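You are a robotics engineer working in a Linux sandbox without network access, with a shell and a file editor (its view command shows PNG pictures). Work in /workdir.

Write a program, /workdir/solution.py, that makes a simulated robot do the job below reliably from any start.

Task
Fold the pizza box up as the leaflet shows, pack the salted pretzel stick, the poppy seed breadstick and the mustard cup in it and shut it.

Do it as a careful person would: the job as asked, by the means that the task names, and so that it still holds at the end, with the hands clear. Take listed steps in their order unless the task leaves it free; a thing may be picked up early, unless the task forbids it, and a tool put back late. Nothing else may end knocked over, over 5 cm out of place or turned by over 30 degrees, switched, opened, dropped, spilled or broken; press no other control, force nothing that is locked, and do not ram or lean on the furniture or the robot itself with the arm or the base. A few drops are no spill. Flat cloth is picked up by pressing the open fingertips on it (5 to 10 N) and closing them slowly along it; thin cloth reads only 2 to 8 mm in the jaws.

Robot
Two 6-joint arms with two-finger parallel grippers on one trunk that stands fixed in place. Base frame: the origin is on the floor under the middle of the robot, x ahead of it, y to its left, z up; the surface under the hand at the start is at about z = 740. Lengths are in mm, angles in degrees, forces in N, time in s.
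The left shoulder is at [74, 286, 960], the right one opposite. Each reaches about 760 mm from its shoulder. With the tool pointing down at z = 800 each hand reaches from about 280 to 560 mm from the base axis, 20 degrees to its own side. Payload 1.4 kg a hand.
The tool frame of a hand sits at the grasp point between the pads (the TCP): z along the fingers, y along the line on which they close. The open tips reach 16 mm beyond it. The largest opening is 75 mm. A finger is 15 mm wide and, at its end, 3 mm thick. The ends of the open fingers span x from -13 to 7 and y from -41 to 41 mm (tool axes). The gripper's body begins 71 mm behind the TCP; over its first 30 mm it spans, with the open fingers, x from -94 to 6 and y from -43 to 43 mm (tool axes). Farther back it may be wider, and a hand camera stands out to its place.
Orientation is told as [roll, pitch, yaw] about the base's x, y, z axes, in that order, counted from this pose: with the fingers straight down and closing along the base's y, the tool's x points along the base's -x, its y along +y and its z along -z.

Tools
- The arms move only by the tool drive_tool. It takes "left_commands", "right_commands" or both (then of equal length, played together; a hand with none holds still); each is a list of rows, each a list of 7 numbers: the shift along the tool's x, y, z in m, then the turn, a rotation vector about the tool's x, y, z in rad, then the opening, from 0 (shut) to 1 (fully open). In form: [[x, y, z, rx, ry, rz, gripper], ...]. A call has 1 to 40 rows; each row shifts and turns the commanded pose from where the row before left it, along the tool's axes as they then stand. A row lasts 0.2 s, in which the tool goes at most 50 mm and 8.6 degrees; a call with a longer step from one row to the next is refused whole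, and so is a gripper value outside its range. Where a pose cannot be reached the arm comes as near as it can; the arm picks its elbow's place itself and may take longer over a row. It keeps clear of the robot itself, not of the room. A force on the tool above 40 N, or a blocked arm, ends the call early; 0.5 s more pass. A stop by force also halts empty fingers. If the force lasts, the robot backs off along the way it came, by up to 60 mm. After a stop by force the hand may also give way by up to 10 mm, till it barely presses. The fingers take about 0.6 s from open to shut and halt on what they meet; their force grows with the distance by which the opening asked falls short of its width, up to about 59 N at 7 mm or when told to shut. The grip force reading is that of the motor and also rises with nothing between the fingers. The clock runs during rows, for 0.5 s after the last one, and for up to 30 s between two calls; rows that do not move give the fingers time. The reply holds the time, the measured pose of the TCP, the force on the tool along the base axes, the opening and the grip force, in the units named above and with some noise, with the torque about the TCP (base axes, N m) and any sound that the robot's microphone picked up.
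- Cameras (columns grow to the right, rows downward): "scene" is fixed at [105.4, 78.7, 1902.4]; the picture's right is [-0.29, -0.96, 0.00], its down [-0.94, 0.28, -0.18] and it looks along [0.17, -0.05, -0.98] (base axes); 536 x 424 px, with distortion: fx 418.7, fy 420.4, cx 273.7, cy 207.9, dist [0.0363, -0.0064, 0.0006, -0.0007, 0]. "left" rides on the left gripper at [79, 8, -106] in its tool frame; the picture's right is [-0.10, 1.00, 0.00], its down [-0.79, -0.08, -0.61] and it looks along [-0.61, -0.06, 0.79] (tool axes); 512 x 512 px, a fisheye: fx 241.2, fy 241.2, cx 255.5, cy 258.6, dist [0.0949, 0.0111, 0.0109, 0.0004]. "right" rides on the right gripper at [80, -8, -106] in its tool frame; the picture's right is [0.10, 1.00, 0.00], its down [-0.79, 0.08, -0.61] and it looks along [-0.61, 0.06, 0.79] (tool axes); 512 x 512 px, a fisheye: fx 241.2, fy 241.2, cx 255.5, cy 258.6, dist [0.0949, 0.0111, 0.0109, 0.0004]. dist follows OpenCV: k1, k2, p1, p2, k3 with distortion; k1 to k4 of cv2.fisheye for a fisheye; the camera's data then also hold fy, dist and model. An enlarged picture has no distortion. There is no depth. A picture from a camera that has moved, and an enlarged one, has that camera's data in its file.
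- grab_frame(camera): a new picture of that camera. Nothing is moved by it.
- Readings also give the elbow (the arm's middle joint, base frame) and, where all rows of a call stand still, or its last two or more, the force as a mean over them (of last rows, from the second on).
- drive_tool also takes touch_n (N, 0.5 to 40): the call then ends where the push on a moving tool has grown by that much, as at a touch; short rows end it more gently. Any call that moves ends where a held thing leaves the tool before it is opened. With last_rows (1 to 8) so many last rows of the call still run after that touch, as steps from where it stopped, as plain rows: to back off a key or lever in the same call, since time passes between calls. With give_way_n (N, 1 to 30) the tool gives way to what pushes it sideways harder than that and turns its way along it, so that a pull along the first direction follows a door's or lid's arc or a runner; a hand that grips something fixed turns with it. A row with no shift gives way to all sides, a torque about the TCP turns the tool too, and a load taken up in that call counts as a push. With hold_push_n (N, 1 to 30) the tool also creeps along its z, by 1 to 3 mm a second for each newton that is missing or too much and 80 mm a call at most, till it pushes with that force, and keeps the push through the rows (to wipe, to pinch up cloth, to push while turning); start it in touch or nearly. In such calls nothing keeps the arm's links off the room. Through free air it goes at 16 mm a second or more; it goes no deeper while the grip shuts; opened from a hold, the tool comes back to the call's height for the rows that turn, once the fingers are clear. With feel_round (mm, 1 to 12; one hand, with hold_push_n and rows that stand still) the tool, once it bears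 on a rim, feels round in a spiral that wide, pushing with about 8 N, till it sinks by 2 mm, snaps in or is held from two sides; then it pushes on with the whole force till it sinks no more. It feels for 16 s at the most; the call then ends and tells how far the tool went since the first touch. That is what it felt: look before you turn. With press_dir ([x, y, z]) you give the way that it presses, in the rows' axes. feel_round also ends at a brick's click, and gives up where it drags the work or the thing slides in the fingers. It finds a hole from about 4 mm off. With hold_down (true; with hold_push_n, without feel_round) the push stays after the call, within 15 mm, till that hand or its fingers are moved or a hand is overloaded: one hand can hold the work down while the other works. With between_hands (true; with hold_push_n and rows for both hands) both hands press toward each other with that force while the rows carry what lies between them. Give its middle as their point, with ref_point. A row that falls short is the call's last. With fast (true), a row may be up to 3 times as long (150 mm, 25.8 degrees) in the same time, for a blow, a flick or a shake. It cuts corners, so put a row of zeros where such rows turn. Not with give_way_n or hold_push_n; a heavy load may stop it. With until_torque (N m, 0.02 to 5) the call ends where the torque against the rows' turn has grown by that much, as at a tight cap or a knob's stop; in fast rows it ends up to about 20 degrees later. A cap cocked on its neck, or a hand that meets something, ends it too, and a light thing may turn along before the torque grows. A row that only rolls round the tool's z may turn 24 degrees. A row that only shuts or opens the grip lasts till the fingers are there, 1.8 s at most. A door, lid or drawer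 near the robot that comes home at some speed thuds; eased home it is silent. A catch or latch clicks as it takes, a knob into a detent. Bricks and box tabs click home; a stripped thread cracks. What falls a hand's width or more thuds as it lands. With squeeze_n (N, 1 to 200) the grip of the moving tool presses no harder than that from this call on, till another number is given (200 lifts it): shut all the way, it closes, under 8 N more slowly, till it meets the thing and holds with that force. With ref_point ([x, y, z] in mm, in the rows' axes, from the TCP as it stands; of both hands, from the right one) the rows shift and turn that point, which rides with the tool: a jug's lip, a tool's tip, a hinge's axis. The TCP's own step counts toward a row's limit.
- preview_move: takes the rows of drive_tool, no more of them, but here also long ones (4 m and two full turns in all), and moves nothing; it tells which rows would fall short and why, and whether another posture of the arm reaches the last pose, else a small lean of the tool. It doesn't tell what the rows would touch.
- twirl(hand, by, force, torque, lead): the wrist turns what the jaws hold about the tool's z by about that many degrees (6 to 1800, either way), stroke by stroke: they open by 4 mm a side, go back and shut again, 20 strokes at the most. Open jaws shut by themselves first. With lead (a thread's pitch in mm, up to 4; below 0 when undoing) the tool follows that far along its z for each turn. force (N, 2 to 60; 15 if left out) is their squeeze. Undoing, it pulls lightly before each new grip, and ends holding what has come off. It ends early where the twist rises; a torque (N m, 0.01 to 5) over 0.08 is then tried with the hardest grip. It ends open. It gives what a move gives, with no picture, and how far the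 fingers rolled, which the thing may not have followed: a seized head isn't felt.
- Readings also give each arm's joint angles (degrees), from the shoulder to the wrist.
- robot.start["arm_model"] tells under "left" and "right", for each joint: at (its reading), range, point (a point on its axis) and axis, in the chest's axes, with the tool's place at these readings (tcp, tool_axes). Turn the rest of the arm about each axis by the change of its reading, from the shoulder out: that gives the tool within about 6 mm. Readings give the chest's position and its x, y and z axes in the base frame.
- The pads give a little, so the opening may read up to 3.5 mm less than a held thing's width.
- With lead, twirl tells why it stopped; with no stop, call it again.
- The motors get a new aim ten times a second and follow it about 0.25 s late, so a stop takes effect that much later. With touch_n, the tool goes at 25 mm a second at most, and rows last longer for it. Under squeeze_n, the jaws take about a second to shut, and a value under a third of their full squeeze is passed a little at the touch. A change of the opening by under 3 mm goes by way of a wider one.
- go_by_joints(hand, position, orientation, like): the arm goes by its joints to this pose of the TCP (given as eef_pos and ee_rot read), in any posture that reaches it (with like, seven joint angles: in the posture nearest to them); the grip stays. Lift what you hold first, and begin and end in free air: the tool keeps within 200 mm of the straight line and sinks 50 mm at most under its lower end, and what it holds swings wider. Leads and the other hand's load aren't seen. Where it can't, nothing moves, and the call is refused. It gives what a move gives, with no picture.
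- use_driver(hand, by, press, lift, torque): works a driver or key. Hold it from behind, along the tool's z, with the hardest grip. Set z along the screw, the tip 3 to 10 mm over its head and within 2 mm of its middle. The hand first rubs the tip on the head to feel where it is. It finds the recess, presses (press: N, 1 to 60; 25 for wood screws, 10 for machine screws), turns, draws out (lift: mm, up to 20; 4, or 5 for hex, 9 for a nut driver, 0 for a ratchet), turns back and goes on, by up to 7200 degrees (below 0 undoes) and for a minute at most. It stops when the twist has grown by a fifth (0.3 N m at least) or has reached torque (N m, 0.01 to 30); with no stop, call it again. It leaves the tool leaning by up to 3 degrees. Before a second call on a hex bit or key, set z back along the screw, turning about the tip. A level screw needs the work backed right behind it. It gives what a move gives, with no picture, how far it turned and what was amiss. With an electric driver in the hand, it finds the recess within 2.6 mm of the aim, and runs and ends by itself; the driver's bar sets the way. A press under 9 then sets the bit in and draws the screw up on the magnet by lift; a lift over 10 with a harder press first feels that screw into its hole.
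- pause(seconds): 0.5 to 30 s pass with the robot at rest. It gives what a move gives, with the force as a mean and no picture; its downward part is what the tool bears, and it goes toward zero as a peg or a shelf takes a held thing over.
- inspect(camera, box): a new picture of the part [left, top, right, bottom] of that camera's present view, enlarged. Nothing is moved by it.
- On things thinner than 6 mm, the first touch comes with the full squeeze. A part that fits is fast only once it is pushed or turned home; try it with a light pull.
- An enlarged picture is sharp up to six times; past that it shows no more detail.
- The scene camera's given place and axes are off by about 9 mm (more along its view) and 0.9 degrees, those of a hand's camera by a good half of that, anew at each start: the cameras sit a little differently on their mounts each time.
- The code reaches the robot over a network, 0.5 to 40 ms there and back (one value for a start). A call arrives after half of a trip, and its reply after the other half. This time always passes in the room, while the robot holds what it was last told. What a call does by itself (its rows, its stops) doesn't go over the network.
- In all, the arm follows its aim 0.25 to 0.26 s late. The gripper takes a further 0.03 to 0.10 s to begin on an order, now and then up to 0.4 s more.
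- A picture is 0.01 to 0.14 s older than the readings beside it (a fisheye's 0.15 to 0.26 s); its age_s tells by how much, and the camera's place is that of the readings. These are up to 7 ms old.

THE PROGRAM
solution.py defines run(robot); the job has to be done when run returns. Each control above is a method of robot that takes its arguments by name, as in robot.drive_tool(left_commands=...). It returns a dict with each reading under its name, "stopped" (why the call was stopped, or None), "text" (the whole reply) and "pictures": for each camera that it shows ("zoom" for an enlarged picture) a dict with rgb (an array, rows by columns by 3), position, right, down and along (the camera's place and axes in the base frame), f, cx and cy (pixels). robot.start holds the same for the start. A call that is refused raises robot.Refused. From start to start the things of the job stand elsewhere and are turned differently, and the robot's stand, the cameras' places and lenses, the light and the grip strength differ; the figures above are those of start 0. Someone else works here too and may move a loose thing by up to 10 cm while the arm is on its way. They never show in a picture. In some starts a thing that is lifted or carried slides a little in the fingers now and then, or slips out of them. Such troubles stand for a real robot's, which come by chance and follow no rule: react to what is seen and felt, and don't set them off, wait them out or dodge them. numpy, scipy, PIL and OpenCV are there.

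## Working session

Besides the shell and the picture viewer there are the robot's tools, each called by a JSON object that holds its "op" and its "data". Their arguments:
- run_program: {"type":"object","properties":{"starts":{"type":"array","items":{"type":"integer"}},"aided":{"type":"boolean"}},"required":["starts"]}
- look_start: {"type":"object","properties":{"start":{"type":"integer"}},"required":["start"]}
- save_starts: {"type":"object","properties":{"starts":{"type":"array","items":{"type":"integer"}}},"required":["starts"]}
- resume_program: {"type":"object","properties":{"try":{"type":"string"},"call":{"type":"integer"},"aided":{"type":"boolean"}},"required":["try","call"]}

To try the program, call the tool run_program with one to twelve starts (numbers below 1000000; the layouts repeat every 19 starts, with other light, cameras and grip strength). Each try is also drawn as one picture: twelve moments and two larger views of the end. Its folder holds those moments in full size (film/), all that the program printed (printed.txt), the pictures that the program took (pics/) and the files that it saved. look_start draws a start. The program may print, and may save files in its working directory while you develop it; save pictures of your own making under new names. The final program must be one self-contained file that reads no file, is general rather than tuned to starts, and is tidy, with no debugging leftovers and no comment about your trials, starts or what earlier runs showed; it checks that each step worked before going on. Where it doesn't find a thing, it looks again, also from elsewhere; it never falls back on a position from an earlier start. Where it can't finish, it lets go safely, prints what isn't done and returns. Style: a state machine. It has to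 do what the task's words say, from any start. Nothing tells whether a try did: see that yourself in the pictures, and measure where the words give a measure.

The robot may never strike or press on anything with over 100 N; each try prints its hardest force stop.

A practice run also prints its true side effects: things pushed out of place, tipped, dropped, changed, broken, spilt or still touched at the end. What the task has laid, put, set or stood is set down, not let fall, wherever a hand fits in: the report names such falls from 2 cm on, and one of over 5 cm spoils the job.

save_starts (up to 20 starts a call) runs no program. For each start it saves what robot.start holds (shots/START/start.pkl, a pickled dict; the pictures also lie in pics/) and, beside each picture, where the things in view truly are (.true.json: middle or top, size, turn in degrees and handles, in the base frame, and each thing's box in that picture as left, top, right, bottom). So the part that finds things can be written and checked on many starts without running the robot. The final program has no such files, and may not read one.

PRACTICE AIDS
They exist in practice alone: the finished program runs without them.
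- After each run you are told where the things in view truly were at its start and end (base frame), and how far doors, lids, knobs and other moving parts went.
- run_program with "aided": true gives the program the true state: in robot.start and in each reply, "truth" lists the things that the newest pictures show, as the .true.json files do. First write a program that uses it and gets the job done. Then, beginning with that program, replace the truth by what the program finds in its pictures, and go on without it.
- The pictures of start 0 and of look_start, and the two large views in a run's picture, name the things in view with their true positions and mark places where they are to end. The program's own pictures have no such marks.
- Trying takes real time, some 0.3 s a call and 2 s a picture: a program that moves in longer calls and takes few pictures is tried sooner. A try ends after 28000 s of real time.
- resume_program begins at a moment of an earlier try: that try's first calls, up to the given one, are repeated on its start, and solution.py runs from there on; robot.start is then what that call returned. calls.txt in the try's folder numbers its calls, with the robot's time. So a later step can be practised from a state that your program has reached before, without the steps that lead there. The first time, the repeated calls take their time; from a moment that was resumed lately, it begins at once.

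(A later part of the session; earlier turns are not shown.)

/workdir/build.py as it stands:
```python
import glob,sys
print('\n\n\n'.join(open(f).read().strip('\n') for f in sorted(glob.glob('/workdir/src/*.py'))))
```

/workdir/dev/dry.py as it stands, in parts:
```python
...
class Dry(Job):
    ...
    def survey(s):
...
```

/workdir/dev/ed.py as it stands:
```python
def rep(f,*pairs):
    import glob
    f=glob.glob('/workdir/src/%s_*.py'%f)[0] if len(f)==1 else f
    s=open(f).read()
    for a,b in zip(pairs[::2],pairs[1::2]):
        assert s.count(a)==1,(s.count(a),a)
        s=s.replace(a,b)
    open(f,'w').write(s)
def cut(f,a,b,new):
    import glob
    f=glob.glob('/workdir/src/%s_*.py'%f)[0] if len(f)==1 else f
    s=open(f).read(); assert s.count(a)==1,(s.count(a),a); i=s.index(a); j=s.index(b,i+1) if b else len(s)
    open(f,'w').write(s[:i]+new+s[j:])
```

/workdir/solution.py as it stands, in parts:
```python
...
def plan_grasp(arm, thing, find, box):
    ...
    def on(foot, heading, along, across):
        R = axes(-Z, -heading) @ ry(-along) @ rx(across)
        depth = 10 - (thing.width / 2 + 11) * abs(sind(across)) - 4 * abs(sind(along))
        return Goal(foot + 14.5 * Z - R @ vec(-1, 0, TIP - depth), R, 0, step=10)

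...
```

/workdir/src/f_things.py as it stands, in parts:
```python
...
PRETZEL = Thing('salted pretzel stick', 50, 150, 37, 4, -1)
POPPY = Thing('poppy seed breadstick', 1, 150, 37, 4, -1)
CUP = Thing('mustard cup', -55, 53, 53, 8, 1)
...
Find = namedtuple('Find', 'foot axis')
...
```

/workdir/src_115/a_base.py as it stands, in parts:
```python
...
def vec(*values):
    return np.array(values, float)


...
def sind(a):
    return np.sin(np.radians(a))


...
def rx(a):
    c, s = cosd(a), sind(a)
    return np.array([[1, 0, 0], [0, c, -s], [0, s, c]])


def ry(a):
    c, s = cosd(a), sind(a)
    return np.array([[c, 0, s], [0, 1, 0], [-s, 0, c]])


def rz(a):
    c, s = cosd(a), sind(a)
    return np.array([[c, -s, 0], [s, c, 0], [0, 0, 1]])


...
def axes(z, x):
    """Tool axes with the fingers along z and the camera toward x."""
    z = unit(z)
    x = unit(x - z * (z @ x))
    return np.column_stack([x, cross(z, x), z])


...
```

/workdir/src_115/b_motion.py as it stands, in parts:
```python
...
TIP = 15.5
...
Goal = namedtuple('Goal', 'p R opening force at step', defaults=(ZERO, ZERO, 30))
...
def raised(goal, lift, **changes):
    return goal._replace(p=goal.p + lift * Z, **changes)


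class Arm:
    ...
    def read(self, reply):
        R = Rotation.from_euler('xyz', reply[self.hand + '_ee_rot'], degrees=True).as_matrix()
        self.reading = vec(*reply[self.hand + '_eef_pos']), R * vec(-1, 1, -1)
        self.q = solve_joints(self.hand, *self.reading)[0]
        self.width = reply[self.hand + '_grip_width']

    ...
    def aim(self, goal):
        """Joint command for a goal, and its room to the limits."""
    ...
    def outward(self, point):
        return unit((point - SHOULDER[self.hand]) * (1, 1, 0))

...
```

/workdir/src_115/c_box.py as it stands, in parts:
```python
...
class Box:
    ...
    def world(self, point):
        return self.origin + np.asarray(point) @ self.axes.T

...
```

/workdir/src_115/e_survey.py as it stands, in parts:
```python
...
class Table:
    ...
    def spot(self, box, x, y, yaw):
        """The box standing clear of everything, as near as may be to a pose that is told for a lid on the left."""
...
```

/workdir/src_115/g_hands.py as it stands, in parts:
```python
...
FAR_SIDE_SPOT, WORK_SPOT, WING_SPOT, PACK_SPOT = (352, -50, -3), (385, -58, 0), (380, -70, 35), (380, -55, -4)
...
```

```bash
cd /workdir && cat src/b_motion.py | sed -n 1,175p; ls runs | tail -30; cat dev/marg.py
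```

```text
# ---------------------------------------------------------------- arms

SHOULDER = {'left': vec(60, 300, 960), 'right': vec(60, -300, 960)}
STIFFNESS = np.radians([80, 80, 80, 10, 10, 10])   # N m per degree
FRICTION_LAG = vec(.2, .48, .4, .3, .32, .28)      # degrees
FLEX = vec(.05, .05, .05, .45, .7, .5)             # degrees per N m that the readings miss
JOINT_LIMIT = vec(148, 118, 174, 88.5, 88.5, 118)
MAX_LEAD = 115                                     # mm by which a command may lie beyond the tool
TIP = 15.5
OPEN = 75.0
FREE = 34                                          # mm per row in free air

# Where the TCP truly is to be, the opening, the force that the tool point `at` is to exert,
# and how many mm a row may cover on the way there.
Goal = namedtuple('Goal', 'p R opening force at step', defaults=(ZERO, ZERO, 30))


def chain(hand, q):
    """TCP, tool axes and the (point, axis) of each joint."""
    p, R = SHOULDER[hand], rz(q[0])
    joints = [(p, Z)]
    for link, angle in ((vec(20, 0, 0), q[1]), (vec(0, 0, 264), q[2]), (vec(-60, 0, 245), q[3])):
        p = p + R @ link
        joints.append((p, R[:, 1]))
        R = R @ ry(angle)
    p = p + R[:, 2] * 73.9
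    joints.append((p, -R[:, 0]))
    R = R @ rx(-q[4])
    joints.append((p, -R[:, 2]))
    R = R @ rz(-q[5])
    return p + R @ vec(44, 0, 166.7), R, joints


def solve_joints(hand, p, R):
    """Joint angles for a pose, and the room left to the nearest limit (about degrees)."""
    wrist = p - R @ vec(44, 0, 166.7) - SHOULDER[hand]
    q1 = atand(wrist[1], wrist[0])
    out, across, z = vec(cosd(q1), sind(q1), 0), vec(-sind(q1), cosd(q1), 0), R[:, 2]
    link = unit(z - across * (across @ z))
    reach = wrist - 73.9 * link - 20 * out
    bend = np.degrees(np.arccos(np.clip((reach @ reach - 264 ** 2 - 252.2 ** 2) / (528 * 252.2), -1, .99)))
    q2 = atand(reach @ out, reach[2]) - atand(252.2 * sind(bend), 264 + 252.2 * cosd(bend))
    q3 = bend + 13.78
    side = cross(link, across)
    q = vec(q1, q2, q3, atand(link @ out, link[2]) % 360 - q2 - q3, np.degrees(np.arcsin(across @ z)),
            atand(cross(side, R[:, 0]) @ z, -side @ R[:, 0]))
    return q, min((513 - norm(reach)) / 3, *(JOINT_LIMIT - abs(q)))


def jacobian(joints, point):
    """Joint torques (N m) per newton at a point."""
    return np.array([cross(axis, point - origin) for origin, axis in joints]) / 1000


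def true_pose(hand, cal, q):
    """Tool pose at joint readings q; cal holds joint offsets, sag and the shoulder's error."""
    _, R, joints = chain(hand, q)
    at = [origin for origin, _ in joints]
    masses = (((at[1] + at[2]) / 2, 1.4), ((at[2] + at[3]) / 2, 1.0),
              ((at[3] + at[4]) / 2 + joints[4][1] * 40, .45), (at[4] + R[:, 2] * 50, 1.0))
    q = q + cal[:6]
    for i in range(1, 5):
        lever = sum(m * (c - at[i]) for c, m in masses[i - 1:])
        q[i] += cal[5 + i] * cross(lever, joints[i][1])[2] * .00981
    p, R, _ = chain(hand, q)
    base = turn(cal[13:16])
    return base @ (p - SHOULDER[hand]) + SHOULDER[hand] + cal[10:13], base @ R


def blend(a, b, t):
    R = a.R @ turn(turn_of(a.R.T @ b.R) * t)
    return Goal(a.p + (b.p - a.p) * t, R, a.opening + (b.opening - a.opening) * t,
                a.force + (b.force - a.force) * t, a.at + (b.at - a.at) * t)


def raised(goal, lift, **changes):
    return goal._replace(p=goal.p + lift * Z, **changes)


class Arm:
    """Turns true goals into commands, allowing for the soft joints and their friction."""

    def __init__(self, hand, reply):
        self.hand = hand
        self.side = 1 if hand == 'left' else -1
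        self.cal = np.r_[np.zeros(6), FLEX[1:5], np.zeros(12)]
        self.cast = np.zeros(2)   # of the camera's colours
        self.read(reply)
        self.command, self.adrift = self.reading, False
        self.restart(self.width)
        (p, R), picture = self.reading, reply['pictures'][hand]
        self.mount = R.T @ (picture['position'] - p), R.T @ camera_axes(picture)

    def read(self, reply):
        R = Rotation.from_euler('xyz', reply[self.hand + '_ee_rot'], degrees=True).as_matrix()
        self.reading = vec(*reply[self.hand + '_eef_pos']), R * vec(-1, 1, -1)
        self.q = solve_joints(self.hand, *self.reading)[0]
        self.width = reply[self.hand + '_grip_width']

    def restart(self, opening):
        """Drops the planned way and takes the present pose as the goal."""
        self.q_command = solve_joints(self.hand, *self.command)[0]
        self.q_wanted = self.q
        self.heading = np.zeros(6)
        self.goal = Goal(*true_pose(self.hand, self.cal, self.q), opening)

    def recalibrate(self, cal):
        self.cal = cal
        self.goal = Goal(*true_pose(self.hand, cal, self.q_wanted), self.goal.opening)

    def load(self):
        """Joint torques by which the arm presses on something."""
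        return STIFFNESS * (self.q_command - FRICTION_LAG * self.heading - self.q)

    def pose(self):
        """Where the tool truly is."""
        return true_pose(self.hand, self.cal, self.q - FLEX * self.load())

    def camera(self, cal, p, R):
        """Place and axes of the hand's camera at a tool pose."""
        return p + R @ (self.mount[0] + cal[16:19]), R @ turn(cal[19:]) @ self.mount[1]

    def lag(self):
        """How far the working point of the tool is from its goal."""
        p, R = self.pose()
        return self.goal.p - p + (self.goal.R - R) @ self.goal.at

    def aim(self, goal):
        """Joint command for a goal, and its room to the limits."""
        p, R = goal.p, goal.R
        q, room = solve_joints(self.hand, p, R)
        for _ in range(2):
            p_true, R_true = true_pose(self.hand, self.cal, q)
            p_read, R_read, _ = chain(self.hand, q)
            q, room = solve_joints(self.hand, p + p_read - p_true, R @ R_true.T @ R_read)
        p, R, joints = chain(self.hand, q)
        J = jacobian(joints, p + R @ goal.at)
        lead = (1 / STIFFNESS + FLEX) * (J @ goal.force)
        q = q + lead * min(1, MAX_LEAD / (norm(J.T @ np.radians(lead)) * 1000 + 1e-6))
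        return np.clip(q, -JOINT_LIMIT, JOINT_LIMIT), min(room, q[2] - 22, *(JOINT_LIMIT - abs(q)))

    def outward(self, point):
        return unit((point - SHOULDER[self.hand]) * (1, 1, 0))

    def within_reach(self, goal):
        """The goal with the fingers leaning outward by as much as it takes to reach it."""
        axis = cross(self.outward(goal.p), Z)
        for lean in range(0, 50, 4):
            R = turn(axis * lean) @ goal.R
            leaning = goal._replace(p=goal.p + (goal.R - R) @ goal.at, R=R)
            if self.aim(leaning)[1] > 2:
                return leaning
        return goal

    def path(self, goals):
        """(joints, opening) for each row of a way through the goals: straight, or by the joints in free air."""
        rows = []
        for goal in goals:
            start = self.goal
            (first, _), (last, room) = self.aim(start), self.aim(goal)
            if room < -3:
                raise Cramped(f'the {self.hand} hand cannot reach {goal.p.round()}')
            count = int(np.ceil(max(norm(goal.p - start.p) / goal.step, norm(turn_of(start.R.T @ goal.R)) / 7,
                                    norm(goal.force - start.force) / 7, 1e-6,
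                                    abs(last - first).max() / 8 * (goal.step == FREE))))
            for t in np.arange(1, count + 1) / count:
                stage = blend(start, goal, t)
                rows.append((first + (last - first) * t if goal.step == FREE else self.aim(stage)[0], stage.opening))
            self.goal = goal
        return rows

    def commands(self, q, opening):
        """Commanded poses, one for each row, that take the arm to these joint angles."""
        self.heading = np.clip(self.heading + (q - self.q_wanted) / .3, -1, 1)
        self.q_wanted = q
111_start96
112_start96
113_start96
114_start100
114_start102
114_start96
115_start105
115_start106
115_start107
115_start108
115_start109
115_start110
115_start111
115_start112
115_start113
115_start115
116_start105
117_start110
118_start110
119_start105
120_start110
121_start110
122_start100
122_start105
122_start110
122_start112
122_start113
122_start77
122_start79
122_start80
import sys
sys.argv=['x']
exec(open('/workdir/dev/dry.py').read())
import itertools
class D2(Dry):
    def bring_to(s,wish,slack=(12,20,6)):
        r=Dry.bring_to(s,wish,slack)
        if not r:
            sp=s.table.spot(s.box,*wish); s.box=Box(*(sp.pose+s.k*vec(*slack)*(.97 if slack[0]!=35 else .3)),s.box.angles,s.box.tip)
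        return r
W={}
for n in (0,7):
  for k in itertools.product((-1,1),repeat=3):
    d=D2(n); d.k=vec(*k); d.work()
    for who,h,g in d.Q:
        q,r=d.arms[h].aim(g); key=who+' '+('F' if d.arms[h] is d.front else 'R')
        if r<W.get(key,(99,))[0]: W[key]=(round(r,1),q.round().astype(int).tolist(),n,k)
for k,v in sorted(W.items(),key=lambda kv:kv[1][0]):
    if v[0]<12: print(k,v)
```

```bash
cd /workdir && cat > dev/leans2.py <<'EOF'
import sys
sys.argv=['x']
exec(open('/workdir/dev/dry.py').read())
for n,t in ((10,POPPY),(18,POPPY),(11,CUP),(7,PRETZEL)):
    d=Dry(n); d.survey(); box=d.table.spot(d.box,*PACK_SPOT)
    c=d.T[t.name]; arm=d.arms['left' if t is CUP else 'right']; f=Find(vec(*c['centre'][:2],c['foot_top_z'][0]),rz(c['yaw'])@X)
    print(n,t.name,f.foot.round(),c['yaw'])
    axis = arm.outward(f.foot) if t is CUP else f.axis
    headings = (rz(20 * arm.side * box.lid_side) @ X, X) if t is CUP else (Y, -Y)
    def on(foot, heading, along, across):
        R = axes(-Z, -heading) @ ry(-along) @ rx(across)
        depth = 6.5 - (t.width / 2 + 11) * abs(sind(across)) - 4 * abs(sind(along))
        return Goal(foot + 14.5 * Z - R @ vec(-1, 0, TIP - depth), R, 0, step=10)
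    def room(goal): return min(arm.aim(raised(goal, lift))[1] for lift in (0, 80))
    for al in range(-30,31,5):
        s=''
        for ac in range(-15,16,5):
            p=[room(on(f.foot,h,al,ac)) for h in (axis,-axis)]
            q=[room(on(box.world(vec(t.u,2,3)),box.axes@h,al,ac)) for h in headings]
            s+=' |%4d%4d;%3d'%(*p,max(q))
        print('%3d'%al,s)
EOF
python3 dev/leans2.py
```

```text
10 poppy seed breadstick [ 590. -417.  752.] 108.0
-30  |  -7 -22; -9 |   0 -28; -6 |   7 -33; -3 |   7 -38;  0 |   4 -44;  3 |   2 -49;  7 |   0 -54; 11
-25  |  -9 -18; -9 |  -1 -24; -6 |   5 -29; -4 |   7 -34; -1 |   4 -40;  2 |   2 -46;  8 |   0 -51; 14
-20  | -11 -15; -9 |  -4 -20; -7 |   2 -26; -4 |   6 -31;  3 |   4 -36;  9 |   2 -42; 15 |   0 -48; 20
-15  | -13 -11; -9 |  -6 -16; -5 |   0 -22;  3 |   5 -27; 10 |   3 -33; 16 |   2 -39; 20 |   0 -44; 25
-10  | -16  -7; -6 |  -9 -12;  2 |  -2 -18; 10 |   3 -23; 16 |   2 -29; 21 |   1 -35; 25 |   0 -41; 30
 -5  | -19  -3;  1 | -12  -8;  9 |  -5 -14; 16 |   0 -20; 21 |   2 -26; 25 |   1 -32; 30 |   0 -38; 35
  0  | -21   0;  7 | -15  -5; 15 |  -9 -10; 21 |  -2 -16; 26 |   0 -22; 30 |   0 -28; 35 |   0 -34; 40
  5  | -25   4; 12 | -18  -1; 20 | -12  -7; 25 |  -6 -12; 30 |   0 -19; 35 |   0 -25; 40 |   0 -31; 45
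 10  | -28   8; 17 | -22   2; 24 | -16  -3; 29 |  -9  -9; 35 |  -3 -15; 40 |  -1 -21; 45 |  -1 -28; 50
 15  | -31  12; 22 | -25   6; 28 | -19   0; 34 | -13  -5; 39 |  -7 -12; 45 |  -3 -18; 50 |  -2 -25; 55
 20  | -35  16; 26 | -29  10; 32 | -23   4; 38 | -17  -2; 44 | -11  -8; 49 |  -5 -15; 55 |  -4 -22; 53
 25  | -38  20; 30 | -33  14; 36 | -27   7; 43 | -21   1; 49 | -15  -5; 54 | -10 -12; 54 |  -5 -19; 49
 30  | -42  24; 34 | -36  17; 40 | -31  11; 47 | -25   4; 53 | -20  -2; 55 | -14  -9; 50 |  -8 -16; 45
18 poppy seed breadstick [ 581. -396.  752.] 149.0
-30  | -30 -47; -9 | -33 -49; -6 | -36 -51; -3 | -38 -52;  0 | -40 -54;  3 | -42 -57;  7 | -44 -59; 11
-25  | -30 -42; -9 | -33 -44; -6 | -35 -45; -4 | -38 -47; -1 | -40 -49;  2 | -42 -52;  8 | -43 -54; 14
-20  | -30 -36; -9 | -33 -38; -7 | -35 -40; -4 | -38 -41;  3 | -40 -44;  9 | -41 -46; 15 | -43 -49; 20
-15  | -31 -31; -9 | -33 -32; -5 | -36 -34;  3 | -38 -36; 10 | -40 -38; 16 | -41 -41; 20 | -43 -43; 25
-10  | -31 -24; -6 | -34 -26;  2 | -36 -28; 10 | -38 -30; 16 | -40 -32; 21 | -42 -35; 25 | -43 -38; 30
 -5  | -32 -18;  1 | -35 -20;  9 | -37 -22; 16 | -39 -24; 21 | -40 -26; 25 | -42 -29; 30 | -44 -32; 35
  0  | -33 -12;  7 | -36 -13; 15 | -37 -15; 21 | -39 -17; 26 | -41 -20; 30 | -42 -23; 35 | -44 -26; 40
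  5  | -35  -5; 12 | -37  -7; 20 | -38  -9; 25 | -40 -11; 30 | -41 -14; 35 | -43 -16; 40 | -44 -20; 45
 10  | -36   1; 17 | -38   0; 24 | -39  -2; 29 | -41  -4; 35 | -42  -7; 40 | -44 -10; 45 | -45 -13; 50
 15  | -37   8; 22 | -39   6; 28 | -40   4; 34 | -42   1; 39 | -43   0; 45 | -44  -3; 50 | -46  -7; 55
 20  | -39  15; 26 | -40  13; 32 | -42  11; 38 | -43   8; 44 | -44   5; 49 | -45   2; 55 | -47   0; 53
 25  | -40  22; 30 | -41  20; 36 | -43  18; 43 | -44  15; 49 | -45  12; 54 | -46   9; 54 | -47   5; 49
 30  | -42  29; 34 | -43  27; 40 | -44  25; 47 | -45  22; 53 | -46  19; 55 | -47  16; 50 | -48  12; 45
11 mustard cup [575. 519. 740.] 124.0
-30  | -65 -56;-21 | -65 -58;-17 | -65 -60;-14 | -64 -62; -4 | -65 -60;  6 | -65 -58; 12 | -65 -56; 18
-25  | -60 -56;-19 | -60 -58;-15 | -59 -60;-12 | -59 -62;  2 | -59 -60; 10 | -60 -58; 15 | -60 -56; 21
-20  | -54 -56;-17 | -54 -58;-13 | -53 -60; -4 | -53 -62;  7 | -53 -60; 13 | -54 -58; 19 | -54 -56; 25
-15  | -48 -56;-15 | -48 -58;-12 | -47 -60;  2 | -47 -62; 10 | -47 -60; 16 | -48 -58; 22 | -48 -56; 28
-10  | -42 -56;-13 | -41 -58; -5 | -41 -60;  7 | -40 -62; 13 | -41 -60; 19 | -41 -58; 25 | -42 -56; 31
 -5  | -35 -56;-11 | -35 -58;  0 | -34 -60; 10 | -34 -61; 16 | -34 -60; 22 | -35 -58; 28 | -35 -56; 35
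  0  | -28 -56; -8 | -28 -58;  5 | -27 -60; 12 | -27 -62; 19 | -27 -60; 25 | -28 -58; 31 | -28 -56; 38
  5  | -22 -56;  2 | -21 -58;  9 | -20 -60; 15 | -20 -62; 22 | -20 -60; 28 | -21 -58; 34 | -22 -56; 41
 10  | -14 -56;  7 | -14 -58; 13 | -13 -60; 19 | -13 -62; 24 | -13 -60; 31 | -14 -58; 37 | -14 -56; 44
 15  |  -7 -57; 11 |  -6 -58; 17 |  -6 -60; 23 |  -6 -62; 29 |  -6 -60; 34 |  -6 -58; 40 |  -7 -57; 47
 20  |   0 -57; 15 |   0 -59; 22 |   0 -60; 28 |   1 -62; 34 |   0 -60; 39 |   0 -59; 44 |   0 -57; 50
 25  |   7 -57; 19 |   8 -59; 26 |   8 -60; 32 |   8 -62; 38 |   8 -60; 44 |   8 -59; 49 |   7 -57; 55
 30  |  14 -57; 23 |  15 -59; 30 |  15 -60; 36 |  15 -62; 43 |  15 -60; 49 |  15 -59; 54 |  14 -57; 54
7 salted pretzel stick [ 325. -539.  752.] -107.0
-30  |  28  26;-10 |  23  29; -8 |  17  26; -5 |  12  22; -2 |   5  20;  0 |  -1  17;  4 |  -9  14;  8
-25  |  33  25;-10 |  27  26; -7 |  22  23; -5 |  16  20; -3 |   9  18;  0 |   2  15;  2 |  -4  13;  6
-20  |  37  24; -9 |  31  23; -7 |  26  20; -5 |  20  18; -3 |  14  16; -1 |   7  14;  1 |   0  12;  4
-15  |  41  22; -9 |  35  20; -8 |  30  18; -6 |  24  16; -4 |  17  14; -2 |  11  13;  0 |   3  11;  2
-10  |  45  18; -9 |  39  17; -8 |  33  15; -7 |  28  14; -5 |  21  12; -3 |  14  11; -1 |   7  10; -2
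 -5  |  48  15;-10 |  43  14; -9 |  37  13; -7 |  31  11; -6 |  24  10; -5 |  17   9; -3 |  10   8;  1
  0  |  52  12;-10 |  46  11; -9 |  40  10; -9 |  34   9; -8 |  28   8; -3 |  21   7;  1 |  13   7;  6
  5  |  50   8;-11 |  49   8;-10 |  43   7; -9 |  37   7; -3 |  30   6;  1 |  23   5;  6 |  16   5; 11
 10  |  47   5;-12 |  52   4;-10 |  46   4; -4 |  40   4;  0 |  33   4;  6 |  26   3; 11 |  18   3; 16
 15  |  44   1;-12 |  49   1; -6 |  49   1;  0 |  43   1;  5 |  35   1; 10 |  28   1; 16 |  20   1; 21
 20  |  41  -1; -8 |  46  -1; -2 |  51  -1;  4 |  45  -1;  9 |  37  -1; 15 |  29  -1; 21 |  22   0; 26
 25  |  39  -5; -4 |  44  -5;  2 |  50  -5;  8 |  47  -4; 14 |  39  -4; 20 |  31  -3; 25 |  23  -3; 31
 30  |  37  -9;  0 |  42  -8;  6 |  48  -8; 12 |  47  -7; 18 |  41  -7; 24 |  32  -6; 30 |  24  -5; 36
```

```bash
cd /workdir && cat > e.py <<'EOF'
exec(open('dev/ed.py').read())
rep('f', "(thing.width / 2 + 11) * abs(sind(across))", "thing.width / 2 * abs(sind(across))")
EOF
python3 e.py && python3 dev/dry.py 2>&1 | grep -v "{}" | grep -v "{'sight_from .': ([^)]*)}"; python3 build.py > solution.py && cp solution.py solution_123.py && rm -rf src_123 && cp -r src src_123 && wc solution.py && python3 -c "import ast;ast.parse(open('solution.py').read())" && head -30 solution.py
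```

```text
 1904 11128 90434 solution.py
"""Folds a pizza box from its flat blank, packs two bread sticks and a mustard cup and shuts it.

The flat blank serves as the target on which both arms and their cameras are calibrated. From then on a hinged
model of the blank is fitted to the pictures after every fold, which tells where the box stands and how far each
crease has stayed folded. Card springs back, so each crease is bent past its angle and held there for a while.
"""
import re
from collections import Counter, namedtuple
from contextlib import suppress
from copy import copy
from itertools import product
from operator import itemgetter

import cv2
import numpy as np
from scipy.spatial.transform import Rotation

X, Y, Z = np.eye(3)
ZERO = np.zeros(3)
HANDS = ('left', 'right')
TABLE = 740.0


class Upset(Exception):
    """A move did not run as planned."""


class Lost(Upset):
    """The box is not where the hands look for it."""
```

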